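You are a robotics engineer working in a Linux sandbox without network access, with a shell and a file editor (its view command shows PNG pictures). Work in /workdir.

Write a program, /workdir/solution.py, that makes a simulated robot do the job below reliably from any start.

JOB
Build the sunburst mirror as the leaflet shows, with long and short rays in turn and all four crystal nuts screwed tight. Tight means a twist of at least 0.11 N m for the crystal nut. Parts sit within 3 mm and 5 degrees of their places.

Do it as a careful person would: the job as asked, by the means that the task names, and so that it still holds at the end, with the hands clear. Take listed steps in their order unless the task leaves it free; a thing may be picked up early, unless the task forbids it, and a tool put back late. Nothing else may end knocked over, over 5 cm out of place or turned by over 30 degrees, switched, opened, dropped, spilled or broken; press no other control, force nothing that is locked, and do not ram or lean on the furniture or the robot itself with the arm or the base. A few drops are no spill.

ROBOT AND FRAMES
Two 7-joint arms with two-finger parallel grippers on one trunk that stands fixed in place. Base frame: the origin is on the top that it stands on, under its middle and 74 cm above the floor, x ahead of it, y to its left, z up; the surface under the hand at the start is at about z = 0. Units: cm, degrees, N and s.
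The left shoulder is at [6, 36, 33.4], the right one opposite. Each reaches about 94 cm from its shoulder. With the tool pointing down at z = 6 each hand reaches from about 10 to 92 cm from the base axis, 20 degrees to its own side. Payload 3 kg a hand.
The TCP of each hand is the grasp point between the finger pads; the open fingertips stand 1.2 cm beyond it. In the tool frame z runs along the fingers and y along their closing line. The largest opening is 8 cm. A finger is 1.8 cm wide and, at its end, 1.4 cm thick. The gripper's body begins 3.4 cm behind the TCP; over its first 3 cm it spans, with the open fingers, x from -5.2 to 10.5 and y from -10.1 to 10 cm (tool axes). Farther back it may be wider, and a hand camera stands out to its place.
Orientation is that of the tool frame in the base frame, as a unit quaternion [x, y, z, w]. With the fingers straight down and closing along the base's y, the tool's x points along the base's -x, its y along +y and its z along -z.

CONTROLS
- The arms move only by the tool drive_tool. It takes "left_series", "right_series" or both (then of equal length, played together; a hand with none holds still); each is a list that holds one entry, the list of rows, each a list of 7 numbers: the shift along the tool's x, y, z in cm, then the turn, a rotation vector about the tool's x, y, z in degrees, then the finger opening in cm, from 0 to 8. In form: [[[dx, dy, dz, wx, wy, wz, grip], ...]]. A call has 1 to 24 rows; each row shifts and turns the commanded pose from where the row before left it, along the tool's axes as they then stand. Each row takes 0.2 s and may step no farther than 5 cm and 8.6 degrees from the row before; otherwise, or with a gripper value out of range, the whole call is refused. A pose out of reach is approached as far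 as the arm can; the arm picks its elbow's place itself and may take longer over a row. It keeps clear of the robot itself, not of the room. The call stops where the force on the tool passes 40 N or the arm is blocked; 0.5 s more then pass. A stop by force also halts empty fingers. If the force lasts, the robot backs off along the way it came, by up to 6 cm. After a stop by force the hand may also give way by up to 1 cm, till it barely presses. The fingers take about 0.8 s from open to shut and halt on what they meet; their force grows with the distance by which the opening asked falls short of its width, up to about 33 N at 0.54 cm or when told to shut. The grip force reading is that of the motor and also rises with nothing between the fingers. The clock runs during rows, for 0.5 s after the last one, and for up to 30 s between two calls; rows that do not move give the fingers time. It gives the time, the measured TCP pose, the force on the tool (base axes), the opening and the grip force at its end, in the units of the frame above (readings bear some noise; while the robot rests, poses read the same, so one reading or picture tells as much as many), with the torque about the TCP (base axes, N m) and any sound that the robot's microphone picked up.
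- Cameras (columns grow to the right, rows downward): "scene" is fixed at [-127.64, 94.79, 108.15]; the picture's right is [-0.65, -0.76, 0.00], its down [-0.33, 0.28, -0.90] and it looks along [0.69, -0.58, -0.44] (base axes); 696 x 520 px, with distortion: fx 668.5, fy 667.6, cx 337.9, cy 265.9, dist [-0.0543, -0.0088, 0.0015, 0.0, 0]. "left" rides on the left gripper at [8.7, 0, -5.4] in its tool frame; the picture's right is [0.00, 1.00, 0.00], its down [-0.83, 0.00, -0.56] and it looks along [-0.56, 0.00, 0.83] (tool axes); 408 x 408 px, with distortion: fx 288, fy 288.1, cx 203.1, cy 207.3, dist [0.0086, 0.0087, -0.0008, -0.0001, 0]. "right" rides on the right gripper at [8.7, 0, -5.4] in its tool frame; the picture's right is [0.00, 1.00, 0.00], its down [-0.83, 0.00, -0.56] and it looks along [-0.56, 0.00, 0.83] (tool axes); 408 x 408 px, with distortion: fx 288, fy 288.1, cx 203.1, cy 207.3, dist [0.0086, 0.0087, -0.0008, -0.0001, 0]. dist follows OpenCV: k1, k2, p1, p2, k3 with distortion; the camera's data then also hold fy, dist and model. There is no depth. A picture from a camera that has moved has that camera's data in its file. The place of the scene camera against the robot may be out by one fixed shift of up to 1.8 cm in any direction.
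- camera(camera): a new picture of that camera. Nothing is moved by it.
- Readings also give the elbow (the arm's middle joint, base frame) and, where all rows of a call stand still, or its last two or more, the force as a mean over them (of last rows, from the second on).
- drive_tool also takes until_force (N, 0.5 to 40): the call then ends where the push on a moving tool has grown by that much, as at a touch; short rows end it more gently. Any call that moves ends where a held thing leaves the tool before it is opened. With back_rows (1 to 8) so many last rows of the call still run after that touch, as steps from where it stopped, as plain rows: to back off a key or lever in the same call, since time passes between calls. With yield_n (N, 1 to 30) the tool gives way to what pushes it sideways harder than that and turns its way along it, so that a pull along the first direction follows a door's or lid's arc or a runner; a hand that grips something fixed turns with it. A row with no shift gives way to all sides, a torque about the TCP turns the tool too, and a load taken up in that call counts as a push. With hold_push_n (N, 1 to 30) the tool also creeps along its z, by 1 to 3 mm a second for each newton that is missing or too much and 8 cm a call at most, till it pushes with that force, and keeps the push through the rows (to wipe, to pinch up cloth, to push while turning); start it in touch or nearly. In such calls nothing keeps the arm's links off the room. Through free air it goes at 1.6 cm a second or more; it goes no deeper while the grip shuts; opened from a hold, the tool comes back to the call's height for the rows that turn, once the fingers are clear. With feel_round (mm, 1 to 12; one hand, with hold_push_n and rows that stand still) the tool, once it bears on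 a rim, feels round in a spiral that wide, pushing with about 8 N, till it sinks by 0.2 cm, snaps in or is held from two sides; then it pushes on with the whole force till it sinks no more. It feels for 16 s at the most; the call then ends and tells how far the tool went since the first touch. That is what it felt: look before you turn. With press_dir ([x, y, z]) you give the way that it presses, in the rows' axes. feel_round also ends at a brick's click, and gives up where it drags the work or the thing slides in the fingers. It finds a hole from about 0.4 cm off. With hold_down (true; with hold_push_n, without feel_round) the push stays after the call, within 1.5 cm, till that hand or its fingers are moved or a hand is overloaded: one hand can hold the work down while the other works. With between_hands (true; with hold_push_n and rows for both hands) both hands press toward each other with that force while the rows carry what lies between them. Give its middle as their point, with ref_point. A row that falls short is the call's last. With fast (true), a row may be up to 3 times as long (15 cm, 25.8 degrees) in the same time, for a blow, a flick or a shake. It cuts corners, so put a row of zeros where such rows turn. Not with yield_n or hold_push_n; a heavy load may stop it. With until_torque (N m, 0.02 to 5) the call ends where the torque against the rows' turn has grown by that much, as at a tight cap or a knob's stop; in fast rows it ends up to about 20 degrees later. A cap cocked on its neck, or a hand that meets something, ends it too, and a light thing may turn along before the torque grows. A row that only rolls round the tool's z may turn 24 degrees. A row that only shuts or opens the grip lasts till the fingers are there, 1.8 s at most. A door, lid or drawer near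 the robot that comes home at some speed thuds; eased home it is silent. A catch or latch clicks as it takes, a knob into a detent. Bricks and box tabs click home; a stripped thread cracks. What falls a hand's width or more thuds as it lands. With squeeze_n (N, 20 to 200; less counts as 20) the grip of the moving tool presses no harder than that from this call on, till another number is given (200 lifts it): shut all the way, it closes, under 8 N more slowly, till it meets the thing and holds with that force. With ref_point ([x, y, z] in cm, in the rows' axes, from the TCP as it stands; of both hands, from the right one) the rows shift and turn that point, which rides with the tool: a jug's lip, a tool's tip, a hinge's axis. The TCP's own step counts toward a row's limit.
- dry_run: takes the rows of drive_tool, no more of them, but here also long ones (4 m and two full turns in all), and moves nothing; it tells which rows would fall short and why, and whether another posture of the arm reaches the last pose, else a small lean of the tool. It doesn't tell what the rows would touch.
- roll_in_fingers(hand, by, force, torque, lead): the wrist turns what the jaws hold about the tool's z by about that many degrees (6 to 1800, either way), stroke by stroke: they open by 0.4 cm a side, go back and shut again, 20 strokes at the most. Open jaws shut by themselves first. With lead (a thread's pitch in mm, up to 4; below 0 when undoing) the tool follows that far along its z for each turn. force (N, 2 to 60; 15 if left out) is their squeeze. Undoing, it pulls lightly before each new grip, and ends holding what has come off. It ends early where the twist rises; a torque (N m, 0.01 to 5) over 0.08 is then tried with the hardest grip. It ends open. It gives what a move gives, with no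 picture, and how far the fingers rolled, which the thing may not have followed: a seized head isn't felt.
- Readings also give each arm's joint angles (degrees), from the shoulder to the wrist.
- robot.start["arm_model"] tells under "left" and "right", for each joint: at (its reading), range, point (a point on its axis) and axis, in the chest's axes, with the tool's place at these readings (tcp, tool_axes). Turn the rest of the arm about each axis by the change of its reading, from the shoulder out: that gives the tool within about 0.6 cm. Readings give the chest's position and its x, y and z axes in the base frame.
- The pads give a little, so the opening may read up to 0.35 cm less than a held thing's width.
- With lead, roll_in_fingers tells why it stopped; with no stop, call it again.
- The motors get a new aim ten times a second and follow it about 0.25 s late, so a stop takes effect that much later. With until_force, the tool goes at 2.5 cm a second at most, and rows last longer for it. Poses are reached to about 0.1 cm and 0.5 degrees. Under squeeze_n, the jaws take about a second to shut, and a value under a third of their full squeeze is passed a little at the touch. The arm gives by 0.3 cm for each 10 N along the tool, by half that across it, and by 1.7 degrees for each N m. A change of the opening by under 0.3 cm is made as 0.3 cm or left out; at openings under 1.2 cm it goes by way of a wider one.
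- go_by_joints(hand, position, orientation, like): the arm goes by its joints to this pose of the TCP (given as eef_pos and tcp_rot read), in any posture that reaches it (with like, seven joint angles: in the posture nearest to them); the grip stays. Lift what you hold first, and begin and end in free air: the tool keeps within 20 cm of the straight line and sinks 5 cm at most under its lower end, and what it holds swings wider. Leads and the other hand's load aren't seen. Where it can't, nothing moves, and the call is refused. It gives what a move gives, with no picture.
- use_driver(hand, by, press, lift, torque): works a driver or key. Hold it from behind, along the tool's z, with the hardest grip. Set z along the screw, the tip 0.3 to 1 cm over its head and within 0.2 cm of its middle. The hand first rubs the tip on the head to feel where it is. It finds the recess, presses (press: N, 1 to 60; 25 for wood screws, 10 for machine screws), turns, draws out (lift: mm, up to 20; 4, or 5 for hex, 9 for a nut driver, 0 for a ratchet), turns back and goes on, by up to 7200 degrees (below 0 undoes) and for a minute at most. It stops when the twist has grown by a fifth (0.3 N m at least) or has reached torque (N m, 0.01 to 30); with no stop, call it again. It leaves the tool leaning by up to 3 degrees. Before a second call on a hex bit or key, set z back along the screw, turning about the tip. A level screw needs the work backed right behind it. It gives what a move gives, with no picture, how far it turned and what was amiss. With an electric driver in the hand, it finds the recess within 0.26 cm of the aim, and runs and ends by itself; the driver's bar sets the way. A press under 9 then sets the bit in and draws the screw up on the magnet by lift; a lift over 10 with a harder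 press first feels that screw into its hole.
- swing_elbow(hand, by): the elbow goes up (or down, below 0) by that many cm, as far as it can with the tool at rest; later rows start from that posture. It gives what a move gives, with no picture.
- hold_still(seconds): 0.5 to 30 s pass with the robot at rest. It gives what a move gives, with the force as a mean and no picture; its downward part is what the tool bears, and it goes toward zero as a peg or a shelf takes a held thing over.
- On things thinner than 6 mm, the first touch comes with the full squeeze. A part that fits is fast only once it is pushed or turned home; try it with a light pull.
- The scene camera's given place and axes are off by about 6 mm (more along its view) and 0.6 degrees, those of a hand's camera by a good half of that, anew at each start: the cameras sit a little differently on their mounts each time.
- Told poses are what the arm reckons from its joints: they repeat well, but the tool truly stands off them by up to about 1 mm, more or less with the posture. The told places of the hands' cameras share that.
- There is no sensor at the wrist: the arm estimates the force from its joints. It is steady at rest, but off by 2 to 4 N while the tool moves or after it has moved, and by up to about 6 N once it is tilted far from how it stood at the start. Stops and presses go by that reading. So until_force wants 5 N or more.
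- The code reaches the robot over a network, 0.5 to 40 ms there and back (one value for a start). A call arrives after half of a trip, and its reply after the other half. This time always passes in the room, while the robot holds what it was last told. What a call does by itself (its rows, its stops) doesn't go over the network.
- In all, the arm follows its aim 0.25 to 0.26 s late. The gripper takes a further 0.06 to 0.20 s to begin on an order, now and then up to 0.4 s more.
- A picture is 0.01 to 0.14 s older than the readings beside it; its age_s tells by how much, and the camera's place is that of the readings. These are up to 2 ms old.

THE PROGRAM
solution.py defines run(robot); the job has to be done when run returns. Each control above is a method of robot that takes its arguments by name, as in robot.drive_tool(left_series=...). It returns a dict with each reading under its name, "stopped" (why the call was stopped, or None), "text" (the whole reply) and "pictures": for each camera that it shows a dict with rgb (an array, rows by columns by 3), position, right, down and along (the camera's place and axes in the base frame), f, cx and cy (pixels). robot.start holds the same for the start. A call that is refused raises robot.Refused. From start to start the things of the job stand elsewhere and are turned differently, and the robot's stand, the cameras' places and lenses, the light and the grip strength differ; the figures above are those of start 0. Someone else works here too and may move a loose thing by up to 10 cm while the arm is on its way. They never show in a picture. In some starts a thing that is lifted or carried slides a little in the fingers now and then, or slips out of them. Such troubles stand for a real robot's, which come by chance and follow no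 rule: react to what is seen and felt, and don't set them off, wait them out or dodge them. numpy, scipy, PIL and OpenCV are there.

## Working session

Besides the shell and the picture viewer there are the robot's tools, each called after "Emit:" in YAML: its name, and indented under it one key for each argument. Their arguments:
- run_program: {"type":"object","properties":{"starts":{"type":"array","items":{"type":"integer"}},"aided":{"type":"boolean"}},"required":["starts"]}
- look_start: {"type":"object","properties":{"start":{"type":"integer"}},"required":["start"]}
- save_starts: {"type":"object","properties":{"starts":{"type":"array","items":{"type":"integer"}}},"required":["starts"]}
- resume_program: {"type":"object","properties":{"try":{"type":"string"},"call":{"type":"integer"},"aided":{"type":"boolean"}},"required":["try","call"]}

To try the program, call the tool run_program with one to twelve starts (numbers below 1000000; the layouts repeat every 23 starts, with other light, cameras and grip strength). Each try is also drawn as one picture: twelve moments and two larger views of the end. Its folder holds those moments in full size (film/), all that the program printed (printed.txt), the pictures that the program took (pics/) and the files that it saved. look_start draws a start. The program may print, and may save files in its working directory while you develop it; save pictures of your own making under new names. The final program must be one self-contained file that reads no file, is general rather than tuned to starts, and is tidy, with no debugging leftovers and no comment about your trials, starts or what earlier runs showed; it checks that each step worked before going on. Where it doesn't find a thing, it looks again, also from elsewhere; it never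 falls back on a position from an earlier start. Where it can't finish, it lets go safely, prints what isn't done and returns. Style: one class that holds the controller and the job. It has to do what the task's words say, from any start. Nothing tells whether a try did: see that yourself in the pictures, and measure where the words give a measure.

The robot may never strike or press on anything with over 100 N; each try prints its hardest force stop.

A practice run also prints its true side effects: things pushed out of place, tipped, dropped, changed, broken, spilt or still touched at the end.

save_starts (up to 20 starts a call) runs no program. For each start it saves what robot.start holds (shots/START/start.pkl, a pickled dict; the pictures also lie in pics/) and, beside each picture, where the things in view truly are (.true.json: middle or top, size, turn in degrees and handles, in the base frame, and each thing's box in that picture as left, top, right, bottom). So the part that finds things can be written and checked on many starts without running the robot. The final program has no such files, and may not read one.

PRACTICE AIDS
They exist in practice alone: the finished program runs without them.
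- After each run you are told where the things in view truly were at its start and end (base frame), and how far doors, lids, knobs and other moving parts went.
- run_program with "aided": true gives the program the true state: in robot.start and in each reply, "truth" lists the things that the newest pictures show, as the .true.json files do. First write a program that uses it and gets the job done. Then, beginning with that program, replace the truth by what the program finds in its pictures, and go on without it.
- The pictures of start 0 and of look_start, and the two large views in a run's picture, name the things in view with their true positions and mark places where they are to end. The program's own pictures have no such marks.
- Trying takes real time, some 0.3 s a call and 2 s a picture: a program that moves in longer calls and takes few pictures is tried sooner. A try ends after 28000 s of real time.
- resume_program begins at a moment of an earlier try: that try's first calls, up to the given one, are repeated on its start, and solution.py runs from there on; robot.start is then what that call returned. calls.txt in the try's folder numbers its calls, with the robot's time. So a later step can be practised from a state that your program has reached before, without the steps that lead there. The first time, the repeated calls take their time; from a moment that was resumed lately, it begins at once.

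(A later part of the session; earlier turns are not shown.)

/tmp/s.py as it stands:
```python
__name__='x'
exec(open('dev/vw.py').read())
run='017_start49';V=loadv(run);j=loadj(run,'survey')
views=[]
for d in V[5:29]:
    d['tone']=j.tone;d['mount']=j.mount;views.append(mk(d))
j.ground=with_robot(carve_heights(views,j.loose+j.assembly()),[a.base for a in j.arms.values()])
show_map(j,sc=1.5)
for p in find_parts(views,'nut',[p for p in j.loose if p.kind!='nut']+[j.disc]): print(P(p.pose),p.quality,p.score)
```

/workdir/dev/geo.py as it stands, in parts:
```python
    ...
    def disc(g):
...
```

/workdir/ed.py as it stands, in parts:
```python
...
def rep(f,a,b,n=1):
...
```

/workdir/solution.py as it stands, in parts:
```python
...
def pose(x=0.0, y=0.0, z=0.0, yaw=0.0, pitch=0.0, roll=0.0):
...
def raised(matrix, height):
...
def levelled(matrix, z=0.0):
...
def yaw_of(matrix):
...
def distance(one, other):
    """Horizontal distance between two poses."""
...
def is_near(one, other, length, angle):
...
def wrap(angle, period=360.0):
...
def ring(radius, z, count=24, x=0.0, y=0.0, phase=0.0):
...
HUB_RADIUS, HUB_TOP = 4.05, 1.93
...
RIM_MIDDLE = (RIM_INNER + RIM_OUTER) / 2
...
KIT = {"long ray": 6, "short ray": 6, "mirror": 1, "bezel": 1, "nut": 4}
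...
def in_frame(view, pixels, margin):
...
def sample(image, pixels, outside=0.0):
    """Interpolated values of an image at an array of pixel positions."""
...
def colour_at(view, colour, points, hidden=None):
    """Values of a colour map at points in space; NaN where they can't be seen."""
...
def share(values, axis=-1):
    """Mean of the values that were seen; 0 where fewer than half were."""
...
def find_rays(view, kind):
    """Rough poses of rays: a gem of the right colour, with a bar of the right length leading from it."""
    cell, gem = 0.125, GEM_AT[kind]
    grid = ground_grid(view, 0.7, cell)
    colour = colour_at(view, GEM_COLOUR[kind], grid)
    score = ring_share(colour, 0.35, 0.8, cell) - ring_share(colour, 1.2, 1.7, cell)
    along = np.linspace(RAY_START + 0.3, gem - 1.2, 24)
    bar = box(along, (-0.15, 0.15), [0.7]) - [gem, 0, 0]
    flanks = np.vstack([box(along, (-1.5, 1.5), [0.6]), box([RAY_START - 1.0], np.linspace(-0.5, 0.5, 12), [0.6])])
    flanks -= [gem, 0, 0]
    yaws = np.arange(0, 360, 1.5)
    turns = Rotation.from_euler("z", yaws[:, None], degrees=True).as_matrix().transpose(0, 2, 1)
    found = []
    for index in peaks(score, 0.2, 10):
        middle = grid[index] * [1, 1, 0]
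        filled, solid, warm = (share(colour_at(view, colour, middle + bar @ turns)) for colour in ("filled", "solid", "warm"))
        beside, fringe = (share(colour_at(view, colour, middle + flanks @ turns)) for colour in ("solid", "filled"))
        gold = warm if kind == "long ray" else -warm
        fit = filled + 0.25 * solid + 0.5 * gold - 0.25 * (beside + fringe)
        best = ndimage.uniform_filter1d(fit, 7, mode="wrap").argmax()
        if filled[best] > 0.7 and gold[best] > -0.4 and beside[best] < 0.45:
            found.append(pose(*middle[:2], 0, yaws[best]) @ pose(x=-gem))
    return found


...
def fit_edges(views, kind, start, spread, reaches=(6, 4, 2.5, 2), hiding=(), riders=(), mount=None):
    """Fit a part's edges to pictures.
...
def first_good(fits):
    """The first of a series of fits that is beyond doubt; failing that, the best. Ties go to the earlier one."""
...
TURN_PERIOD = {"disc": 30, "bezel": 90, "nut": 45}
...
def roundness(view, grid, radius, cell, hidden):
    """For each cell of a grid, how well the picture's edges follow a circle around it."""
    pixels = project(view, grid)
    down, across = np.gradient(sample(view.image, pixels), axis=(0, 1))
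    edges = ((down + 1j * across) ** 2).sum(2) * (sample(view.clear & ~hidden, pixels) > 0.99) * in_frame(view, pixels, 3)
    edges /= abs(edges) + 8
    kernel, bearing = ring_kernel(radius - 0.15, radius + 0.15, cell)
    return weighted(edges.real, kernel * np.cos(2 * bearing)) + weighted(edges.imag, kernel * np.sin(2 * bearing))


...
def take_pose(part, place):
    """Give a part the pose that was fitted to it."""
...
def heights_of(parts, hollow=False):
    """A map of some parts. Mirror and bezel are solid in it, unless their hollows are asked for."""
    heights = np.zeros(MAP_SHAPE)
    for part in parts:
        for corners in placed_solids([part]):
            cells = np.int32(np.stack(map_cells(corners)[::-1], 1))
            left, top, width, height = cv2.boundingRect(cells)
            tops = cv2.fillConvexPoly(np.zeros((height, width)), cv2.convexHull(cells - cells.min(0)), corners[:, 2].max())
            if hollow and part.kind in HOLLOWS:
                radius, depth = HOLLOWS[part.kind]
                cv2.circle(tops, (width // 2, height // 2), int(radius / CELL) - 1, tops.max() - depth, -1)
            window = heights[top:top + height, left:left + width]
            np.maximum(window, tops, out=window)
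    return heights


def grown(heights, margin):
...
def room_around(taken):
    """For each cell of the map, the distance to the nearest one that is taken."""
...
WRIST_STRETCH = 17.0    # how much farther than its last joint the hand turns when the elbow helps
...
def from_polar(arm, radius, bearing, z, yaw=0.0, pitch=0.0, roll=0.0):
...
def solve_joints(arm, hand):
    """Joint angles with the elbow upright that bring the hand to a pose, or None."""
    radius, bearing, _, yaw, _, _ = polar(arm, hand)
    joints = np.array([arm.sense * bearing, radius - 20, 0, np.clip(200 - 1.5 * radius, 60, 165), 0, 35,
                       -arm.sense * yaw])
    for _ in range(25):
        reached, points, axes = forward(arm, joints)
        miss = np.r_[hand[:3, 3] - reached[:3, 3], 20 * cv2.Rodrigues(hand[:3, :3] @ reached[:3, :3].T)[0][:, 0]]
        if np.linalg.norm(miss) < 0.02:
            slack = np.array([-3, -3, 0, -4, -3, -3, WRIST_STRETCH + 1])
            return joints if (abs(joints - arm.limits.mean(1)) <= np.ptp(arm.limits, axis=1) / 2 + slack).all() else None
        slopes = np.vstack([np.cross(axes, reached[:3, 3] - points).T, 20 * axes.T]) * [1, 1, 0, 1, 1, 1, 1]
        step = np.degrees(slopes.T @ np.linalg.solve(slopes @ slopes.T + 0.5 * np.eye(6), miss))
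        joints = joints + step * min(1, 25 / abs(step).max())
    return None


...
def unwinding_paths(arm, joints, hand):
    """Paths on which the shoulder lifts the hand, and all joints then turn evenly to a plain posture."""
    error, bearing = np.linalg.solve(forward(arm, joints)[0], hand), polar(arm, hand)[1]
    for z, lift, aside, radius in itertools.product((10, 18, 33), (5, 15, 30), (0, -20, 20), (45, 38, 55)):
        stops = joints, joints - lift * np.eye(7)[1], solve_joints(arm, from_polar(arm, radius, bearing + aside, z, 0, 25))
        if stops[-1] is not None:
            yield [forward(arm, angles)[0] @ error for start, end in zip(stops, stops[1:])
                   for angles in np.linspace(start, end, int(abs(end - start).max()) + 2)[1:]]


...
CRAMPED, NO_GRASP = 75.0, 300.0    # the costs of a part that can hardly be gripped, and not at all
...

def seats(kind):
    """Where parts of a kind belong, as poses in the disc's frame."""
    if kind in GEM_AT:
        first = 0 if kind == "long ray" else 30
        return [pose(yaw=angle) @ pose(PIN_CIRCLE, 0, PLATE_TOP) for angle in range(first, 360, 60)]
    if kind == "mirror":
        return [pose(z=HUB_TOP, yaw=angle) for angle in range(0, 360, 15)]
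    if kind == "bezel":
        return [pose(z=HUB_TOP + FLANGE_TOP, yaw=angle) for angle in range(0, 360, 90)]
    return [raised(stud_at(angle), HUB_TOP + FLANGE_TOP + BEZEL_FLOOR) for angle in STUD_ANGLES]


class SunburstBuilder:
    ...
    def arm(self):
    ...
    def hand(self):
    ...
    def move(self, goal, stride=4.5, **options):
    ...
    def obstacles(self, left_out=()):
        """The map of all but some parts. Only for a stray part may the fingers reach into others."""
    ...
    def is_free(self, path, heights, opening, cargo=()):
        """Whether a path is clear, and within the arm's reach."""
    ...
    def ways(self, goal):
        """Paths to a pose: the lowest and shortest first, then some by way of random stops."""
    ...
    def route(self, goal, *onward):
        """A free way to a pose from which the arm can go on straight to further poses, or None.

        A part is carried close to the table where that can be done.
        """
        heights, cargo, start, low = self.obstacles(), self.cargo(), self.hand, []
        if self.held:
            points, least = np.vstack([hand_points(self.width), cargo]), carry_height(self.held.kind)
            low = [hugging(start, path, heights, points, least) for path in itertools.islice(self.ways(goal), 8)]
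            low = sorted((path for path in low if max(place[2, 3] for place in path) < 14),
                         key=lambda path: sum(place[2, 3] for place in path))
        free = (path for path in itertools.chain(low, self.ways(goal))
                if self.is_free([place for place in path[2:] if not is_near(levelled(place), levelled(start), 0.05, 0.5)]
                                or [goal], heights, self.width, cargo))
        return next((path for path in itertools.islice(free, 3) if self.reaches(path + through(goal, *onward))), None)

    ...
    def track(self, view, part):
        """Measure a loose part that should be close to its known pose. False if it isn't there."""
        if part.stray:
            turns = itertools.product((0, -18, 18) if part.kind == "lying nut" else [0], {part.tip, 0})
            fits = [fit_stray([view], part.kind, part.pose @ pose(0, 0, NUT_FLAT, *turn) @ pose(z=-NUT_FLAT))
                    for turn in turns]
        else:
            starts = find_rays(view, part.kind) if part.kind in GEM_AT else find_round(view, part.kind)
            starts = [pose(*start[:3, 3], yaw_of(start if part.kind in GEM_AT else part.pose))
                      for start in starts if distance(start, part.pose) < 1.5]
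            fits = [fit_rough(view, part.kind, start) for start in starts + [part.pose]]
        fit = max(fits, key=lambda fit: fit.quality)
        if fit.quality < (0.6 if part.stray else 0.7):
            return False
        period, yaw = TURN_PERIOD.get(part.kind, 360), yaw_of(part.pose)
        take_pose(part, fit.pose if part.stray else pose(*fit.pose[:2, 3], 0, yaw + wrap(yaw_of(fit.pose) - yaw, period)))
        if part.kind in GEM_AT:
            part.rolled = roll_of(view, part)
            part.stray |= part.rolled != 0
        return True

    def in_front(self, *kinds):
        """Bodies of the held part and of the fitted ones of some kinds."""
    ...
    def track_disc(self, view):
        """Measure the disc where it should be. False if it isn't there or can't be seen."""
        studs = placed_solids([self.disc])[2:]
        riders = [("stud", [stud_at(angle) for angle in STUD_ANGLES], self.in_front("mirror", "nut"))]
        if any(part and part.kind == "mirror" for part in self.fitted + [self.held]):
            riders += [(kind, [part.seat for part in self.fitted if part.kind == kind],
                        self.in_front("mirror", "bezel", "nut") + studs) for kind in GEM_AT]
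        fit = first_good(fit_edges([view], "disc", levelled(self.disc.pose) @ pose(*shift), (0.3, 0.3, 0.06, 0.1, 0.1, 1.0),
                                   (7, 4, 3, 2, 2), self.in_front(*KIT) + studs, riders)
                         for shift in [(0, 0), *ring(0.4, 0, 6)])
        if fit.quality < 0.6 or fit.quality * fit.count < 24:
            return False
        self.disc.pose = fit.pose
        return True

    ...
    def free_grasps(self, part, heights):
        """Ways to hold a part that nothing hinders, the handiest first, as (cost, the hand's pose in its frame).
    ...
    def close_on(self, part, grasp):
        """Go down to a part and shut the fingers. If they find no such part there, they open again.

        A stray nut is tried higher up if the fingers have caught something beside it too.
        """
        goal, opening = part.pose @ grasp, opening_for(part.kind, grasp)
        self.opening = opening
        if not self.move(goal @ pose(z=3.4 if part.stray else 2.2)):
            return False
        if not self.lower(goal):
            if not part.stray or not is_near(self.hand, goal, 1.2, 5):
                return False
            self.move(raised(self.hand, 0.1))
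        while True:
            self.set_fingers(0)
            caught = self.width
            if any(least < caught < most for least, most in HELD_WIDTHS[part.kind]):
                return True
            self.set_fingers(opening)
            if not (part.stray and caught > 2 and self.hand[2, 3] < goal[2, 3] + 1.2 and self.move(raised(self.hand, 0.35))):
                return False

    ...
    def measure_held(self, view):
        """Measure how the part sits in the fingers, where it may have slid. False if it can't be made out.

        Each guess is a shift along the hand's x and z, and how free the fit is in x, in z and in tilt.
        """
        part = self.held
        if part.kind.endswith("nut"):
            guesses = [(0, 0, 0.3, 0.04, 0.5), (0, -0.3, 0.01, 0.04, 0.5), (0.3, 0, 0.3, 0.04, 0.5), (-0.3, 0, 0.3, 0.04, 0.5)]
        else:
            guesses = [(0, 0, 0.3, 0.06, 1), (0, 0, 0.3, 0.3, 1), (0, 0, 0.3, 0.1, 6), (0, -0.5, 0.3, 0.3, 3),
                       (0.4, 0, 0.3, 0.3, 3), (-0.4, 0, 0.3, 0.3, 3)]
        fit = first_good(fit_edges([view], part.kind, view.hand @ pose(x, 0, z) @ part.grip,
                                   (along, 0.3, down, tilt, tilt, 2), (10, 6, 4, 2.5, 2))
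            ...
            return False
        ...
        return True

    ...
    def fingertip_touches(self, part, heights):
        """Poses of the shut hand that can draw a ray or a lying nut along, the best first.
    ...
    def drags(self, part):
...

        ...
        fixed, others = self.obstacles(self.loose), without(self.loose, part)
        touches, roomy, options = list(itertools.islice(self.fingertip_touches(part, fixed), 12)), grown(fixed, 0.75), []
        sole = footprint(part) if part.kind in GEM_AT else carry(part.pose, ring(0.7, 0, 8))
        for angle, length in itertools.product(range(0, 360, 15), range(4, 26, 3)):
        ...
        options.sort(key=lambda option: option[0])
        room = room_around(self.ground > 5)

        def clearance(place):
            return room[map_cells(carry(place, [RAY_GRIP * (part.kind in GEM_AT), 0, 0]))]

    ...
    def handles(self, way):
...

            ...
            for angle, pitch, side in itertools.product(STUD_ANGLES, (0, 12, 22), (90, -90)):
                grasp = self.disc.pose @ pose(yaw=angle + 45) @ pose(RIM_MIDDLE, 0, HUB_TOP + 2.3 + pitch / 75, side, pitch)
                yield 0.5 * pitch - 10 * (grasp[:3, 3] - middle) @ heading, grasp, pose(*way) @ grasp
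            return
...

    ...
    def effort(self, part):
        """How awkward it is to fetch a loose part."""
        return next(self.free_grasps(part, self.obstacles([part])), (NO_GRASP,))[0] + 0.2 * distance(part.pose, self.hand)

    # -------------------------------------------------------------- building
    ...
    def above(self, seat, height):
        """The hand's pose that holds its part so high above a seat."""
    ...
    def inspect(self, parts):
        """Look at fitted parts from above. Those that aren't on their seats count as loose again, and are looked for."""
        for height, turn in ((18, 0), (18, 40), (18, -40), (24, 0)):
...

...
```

```bash
cd /workdir && cat > /tmp/e.py <<'E'
import sys; sys.path.insert(0,'.')
from ed import *
rep('c','''        filled, solid, warm = (share(colour_at(view, colour, middle + bar @ turns)) for colour in ("filled", "solid", "warm"))
        beside, fringe = (share(colour_at(view, colour, middle + flanks @ turns)) for colour in ("solid", "filled"))
''','''        bars, sides = middle + bar @ turns, middle + flanks @ turns
        filled, solid, warm = (share(colour_at(view, name, bars)) for name in ("filled", "solid", "warm"))
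        beside, fringe = (share(colour_at(view, name, sides)) for name in ("solid", "filled"))
''')
rep('c','''    edges = ((down + 1j * across) ** 2).sum(2) * (sample(view.clear & ~hidden, pixels) > 0.99) * in_frame(view, pixels, 3)
''','''    seen = (sample(view.clear & ~hidden, pixels) > 0.99) & in_frame(view, pixels, 3)
    edges = ((down + 1j * across) ** 2).sum(2) * seen
''')
rep('d','''            tops = cv2.fillConvexPoly(np.zeros((height, width)), cv2.convexHull(cells - cells.min(0)), corners[:, 2].max())
''','''            hull = cv2.convexHull(cells - cells.min(0))
            tops = cv2.fillConvexPoly(np.zeros((height, width)), hull, corners[:, 2].max())
''')
rep('e','''            slack = np.array([-3, -3, 0, -4, -3, -3, WRIST_STRETCH + 1])
            return joints if (abs(joints - arm.limits.mean(1)) <= np.ptp(arm.limits, axis=1) / 2 + slack).all() else None
''','''            scope = np.ptp(arm.limits, axis=1) / 2 + [-3, -3, 0, -4, -3, -3, WRIST_STRETCH + 1]
            return joints if (abs(joints - arm.limits.mean(1)) <= scope).all() else None
''')
rep('e','''        stops = joints, joints - lift * np.eye(7)[1], solve_joints(arm, from_polar(arm, radius, bearing + aside, z, 0, 25))
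        if stops[-1] is not None:
''','''        plain = solve_joints(arm, from_polar(arm, radius, bearing + aside, z, 0, 25))
        if plain is not None:
            stops = joints, joints - lift * np.eye(7)[1], plain
''')
rep('f','''        free = (path for path in itertools.chain(low, self.ways(goal))
                if self.is_free([place for place in path[2:] if not is_near(levelled(place), levelled(start), 0.05, 0.5)]
                                or [goal], heights, self.width, cargo))
''','''        free = (path for path in itertools.chain(low, self.ways(goal))
                if self.is_free(after_lift_off(start, path), heights, self.width, cargo))
''')
rep('f','''def seats(kind):
''','''def after_lift_off(start, path):
    """The poses of a path from where it no longer only rises from its start."""
    return [place for place in path[2:] if not is_near(levelled(place), levelled(start), 0.05, 0.5)] or path[-1:]


def seats(kind):
''')
rep('f','''        period, yaw = TURN_PERIOD.get(part.kind, 360), yaw_of(part.pose)
        take_pose(part, fit.pose if part.stray else pose(*fit.pose[:2, 3], 0, yaw + wrap(yaw_of(fit.pose) - yaw, period)))
''','''        yaw = yaw_of(part.pose) + wrap(yaw_of(fit.pose) - yaw_of(part.pose), TURN_PERIOD.get(part.kind, 360))
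        take_pose(part, fit.pose if part.stray else pose(*fit.pose[:2, 3], 0, yaw))
''')
rep('f','''        fit = first_good(fit_edges([view], "disc", levelled(self.disc.pose) @ pose(*shift), (0.3, 0.3, 0.06, 0.1, 0.1, 1.0),
                                   (7, 4, 3, 2, 2), self.in_front(*KIT) + studs, riders)
                         for shift in [(0, 0), *ring(0.4, 0, 6)])
''','''        starts = [levelled(self.disc.pose) @ pose(*shift) for shift in [(0, 0), *ring(0.4, 0, 6)]]
        fit = first_good(fit_edges([view], "disc", start, (0.3, 0.3, 0.06, 0.1, 0.1, 1.0), (7, 4, 3, 2, 2),
                                   self.in_front(*KIT) + studs, riders) for start in starts)
''')
rep('f','''            if not (part.stray and caught > 2 and self.hand[2, 3] < goal[2, 3] + 1.2 and self.move(raised(self.hand, 0.35))):
''','''            worth_a_try = part.stray and caught > 2 and self.hand[2, 3] < goal[2, 3] + 1.2
            if not (worth_a_try and self.move(raised(self.hand, 0.35))):
''')
rep('f','''            guesses = [(0, 0, 0.3, 0.04, 0.5), (0, -0.3, 0.01, 0.04, 0.5), (0.3, 0, 0.3, 0.04, 0.5), (-0.3, 0, 0.3, 0.04, 0.5)]
''','''            guesses = [(0, 0, 0.3, 0.04, 0.5), (0, -0.3, 0.01, 0.04, 0.5),
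                       (0.3, 0, 0.3, 0.04, 0.5), (-0.3, 0, 0.3, 0.04, 0.5)]
''')
rep('f','''        touches, roomy, options = list(itertools.islice(self.fingertip_touches(part, fixed), 12)), grown(fixed, 0.75), []
''','''        touches, options = list(itertools.islice(self.fingertip_touches(part, fixed), 12)), []
''')
rep('f','''        room = room_around(self.ground > 5)

        def clearance''','''        room, roomy = room_around(self.ground > 5), grown(fixed, 0.75)

        def clearance''')
rep('f','''                grasp = self.disc.pose @ pose(yaw=angle + 45) @ pose(RIM_MIDDLE, 0, HUB_TOP + 2.3 + pitch / 75, side, pitch)
''','''                outward = self.disc.pose @ pose(yaw=angle + 45)
                grasp = outward @ pose(RIM_MIDDLE, 0, HUB_TOP + 2.3 + pitch / 75, side, pitch)
''')
rep('f','''        return next(self.free_grasps(part, self.obstacles([part])), (NO_GRASP,))[0] + 0.2 * distance(part.pose, self.hand)
''','''        cost, *_ = next(self.free_grasps(part, self.obstacles([part])), (NO_GRASP,))
        return cost + 0.2 * distance(part.pose, self.hand)
''')
rep('f','''"""Look at fitted parts from above. Those that aren't on their seats count as loose again, and are looked for."""''','''"""Look at fitted parts from above. False if some aren't on their seats; those are then looked for."""''')
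E
python /tmp/e.py && awk 'length>120{print FILENAME":"FNR": "length}' src/*.py; python build.py && python -m pyflakes solution.py; wc solution.py; export OMP_NUM_THREADS=1 OPENBLAS_NUM_THREADS=1; head -30 dev/sim.py; (timeout 560 python dev/sim.py 0 0 9 > /tmp/s1.txt 2>&1 & timeout 560 python dev/sim.py 0 21 5 > /tmp/s2.txt 2>&1; wait); tail -n 5 /tmp/s1.txt /tmp/s2.txt
```

```text
  2293  14208 117573 solution.py
"""kinematic test of the planner on the surveyed maps, with random moves of parts"""
exec(open('dev/off.py').read())
import traceback,collections
class Fake:
    def __init__(s,st): s.start=st;s.Refused=KeyError
    def dry_run(s,**k): return dict(text='every row is in reach')
class Sim(SunburstBuilder):
    def sethand(j,T):
        j.reading=dict(j.reading,stopped=None);j.reading[j.side+'_eef_pos']=T[:3,3];j.reading[j.side+'_tcp_rot']=Rotation.from_matrix((T@HAND_TO_TOOL)[:3,:3]).as_quat()
        q=solve_joints(j.arm,T)
        if q is not None: j.reading[j.side+'_joint angles']=q
        else: j.ev['noik']+=1
    def call(j,c,**k):
        if c=='drive_tool':
            T=j.hand@HAND_TO_TOOL
            for r in k[j.side+'_series'][0]: T=T@nudge(r[:6])
            j.sethand(T@HAND_TO_TOOL);j.reading[j.side+'_width']=max(j.opening,j.w if j.opening==0 else 0)
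            if j.held: j.top=max(j.top,j.hand[2,3])
    def look(j): return None
    def track(j,v,p): return True
    def track_disc(j,v): return True
    def measure_held(j,v): return True
    def is_seated(j,*a): return True
    def turn_nut(j,*a): return True
    def take_stock(j,*a): pass
    def jump(j,g): j.sethand(g);return True
    def find_disc(j): assert j.look_down_on(j.disc.pose,22) is None
    def relocate(j,p): j.ev['reloc']+=1
    def draw_out(j,r,t,s):
        ok=super().draw_out(r,t,s);j.ev['drag%d/%.1f'%(polar(j.arm,t)[4],t[2,3])]+=ok;return ok
==> /tmp/s1.txt <==
9 r 18 spot [45. 64.] {'park': 9, 'high': np.int64(0), 'slide': 1, 'reloc': 1, 'drag10/2.1': 1} z>2: 0.51 of 1824 14s ok

==> /tmp/s2.txt <==
5 r 18 spot [51. 38.] {'moved': 18, 'park': 10, 'high': np.int64(0), 'slide': 1, 'reloc': 1, 'drag-19/2.2': 1} z>2: 0.62 of 1568 13s ok
python3.13: No module named pyflakes
```

```bash
cd /workdir && rm -rf /tmp/src_bak12 && cp -r src /tmp/src_bak12 && python build.py && md5sum solution.py && python -c "import solution" && grep -n "print(\|open(\|pickle" solution.py
```

```text
1384b76e8e66e83aae59d8bbca48fc10  solution.py
632:    framed = min(in_frame(view, project(view, points), 2).mean() for points in (np.vstack(bodies), footprint(part)))
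1010:def footprint(part):
1017:    return len(low) > 0 and KDTree(footprint(part)[:, :2]).query(low[:, :2])[0].min() < margin
1494:        room = room_around(self.ground > 0)[map_cells(footprint(part).mean(0))]
1503:        perched = np.linalg.norm((footprint(part) - self.disc.pose[:3, 3])[:, :2], axis=1).min() < PLATE_RADIUS - 0.8
1663:        wrist, lies_low = polar(self.arm, self.hand)[3], part.kind in GEM_AT and footprint(part)[:, 2].mean() < 0.45
1873:        neighbours = [other for other in without(self.loose, part) if runs_into(footprint(part), other, 3)]
1875:            if self.clear_away(neighbours, footprint(part), part, *waiting):
1934:        sole = footprint(part) if part.kind in GEM_AT else carry(part.pose, ring(0.7, 0, 8))
1987:        return [part for part in self.loose if zone[map_cells(footprint(part))].any()]
1997:        points = [footprint(part) for part in self.loose]
2289:        print(f"Stopped: {trouble}. Not done: {', '.join(undone)}.")
2293:        print(f"The hand could not be lifted clear: {trouble}.")
```

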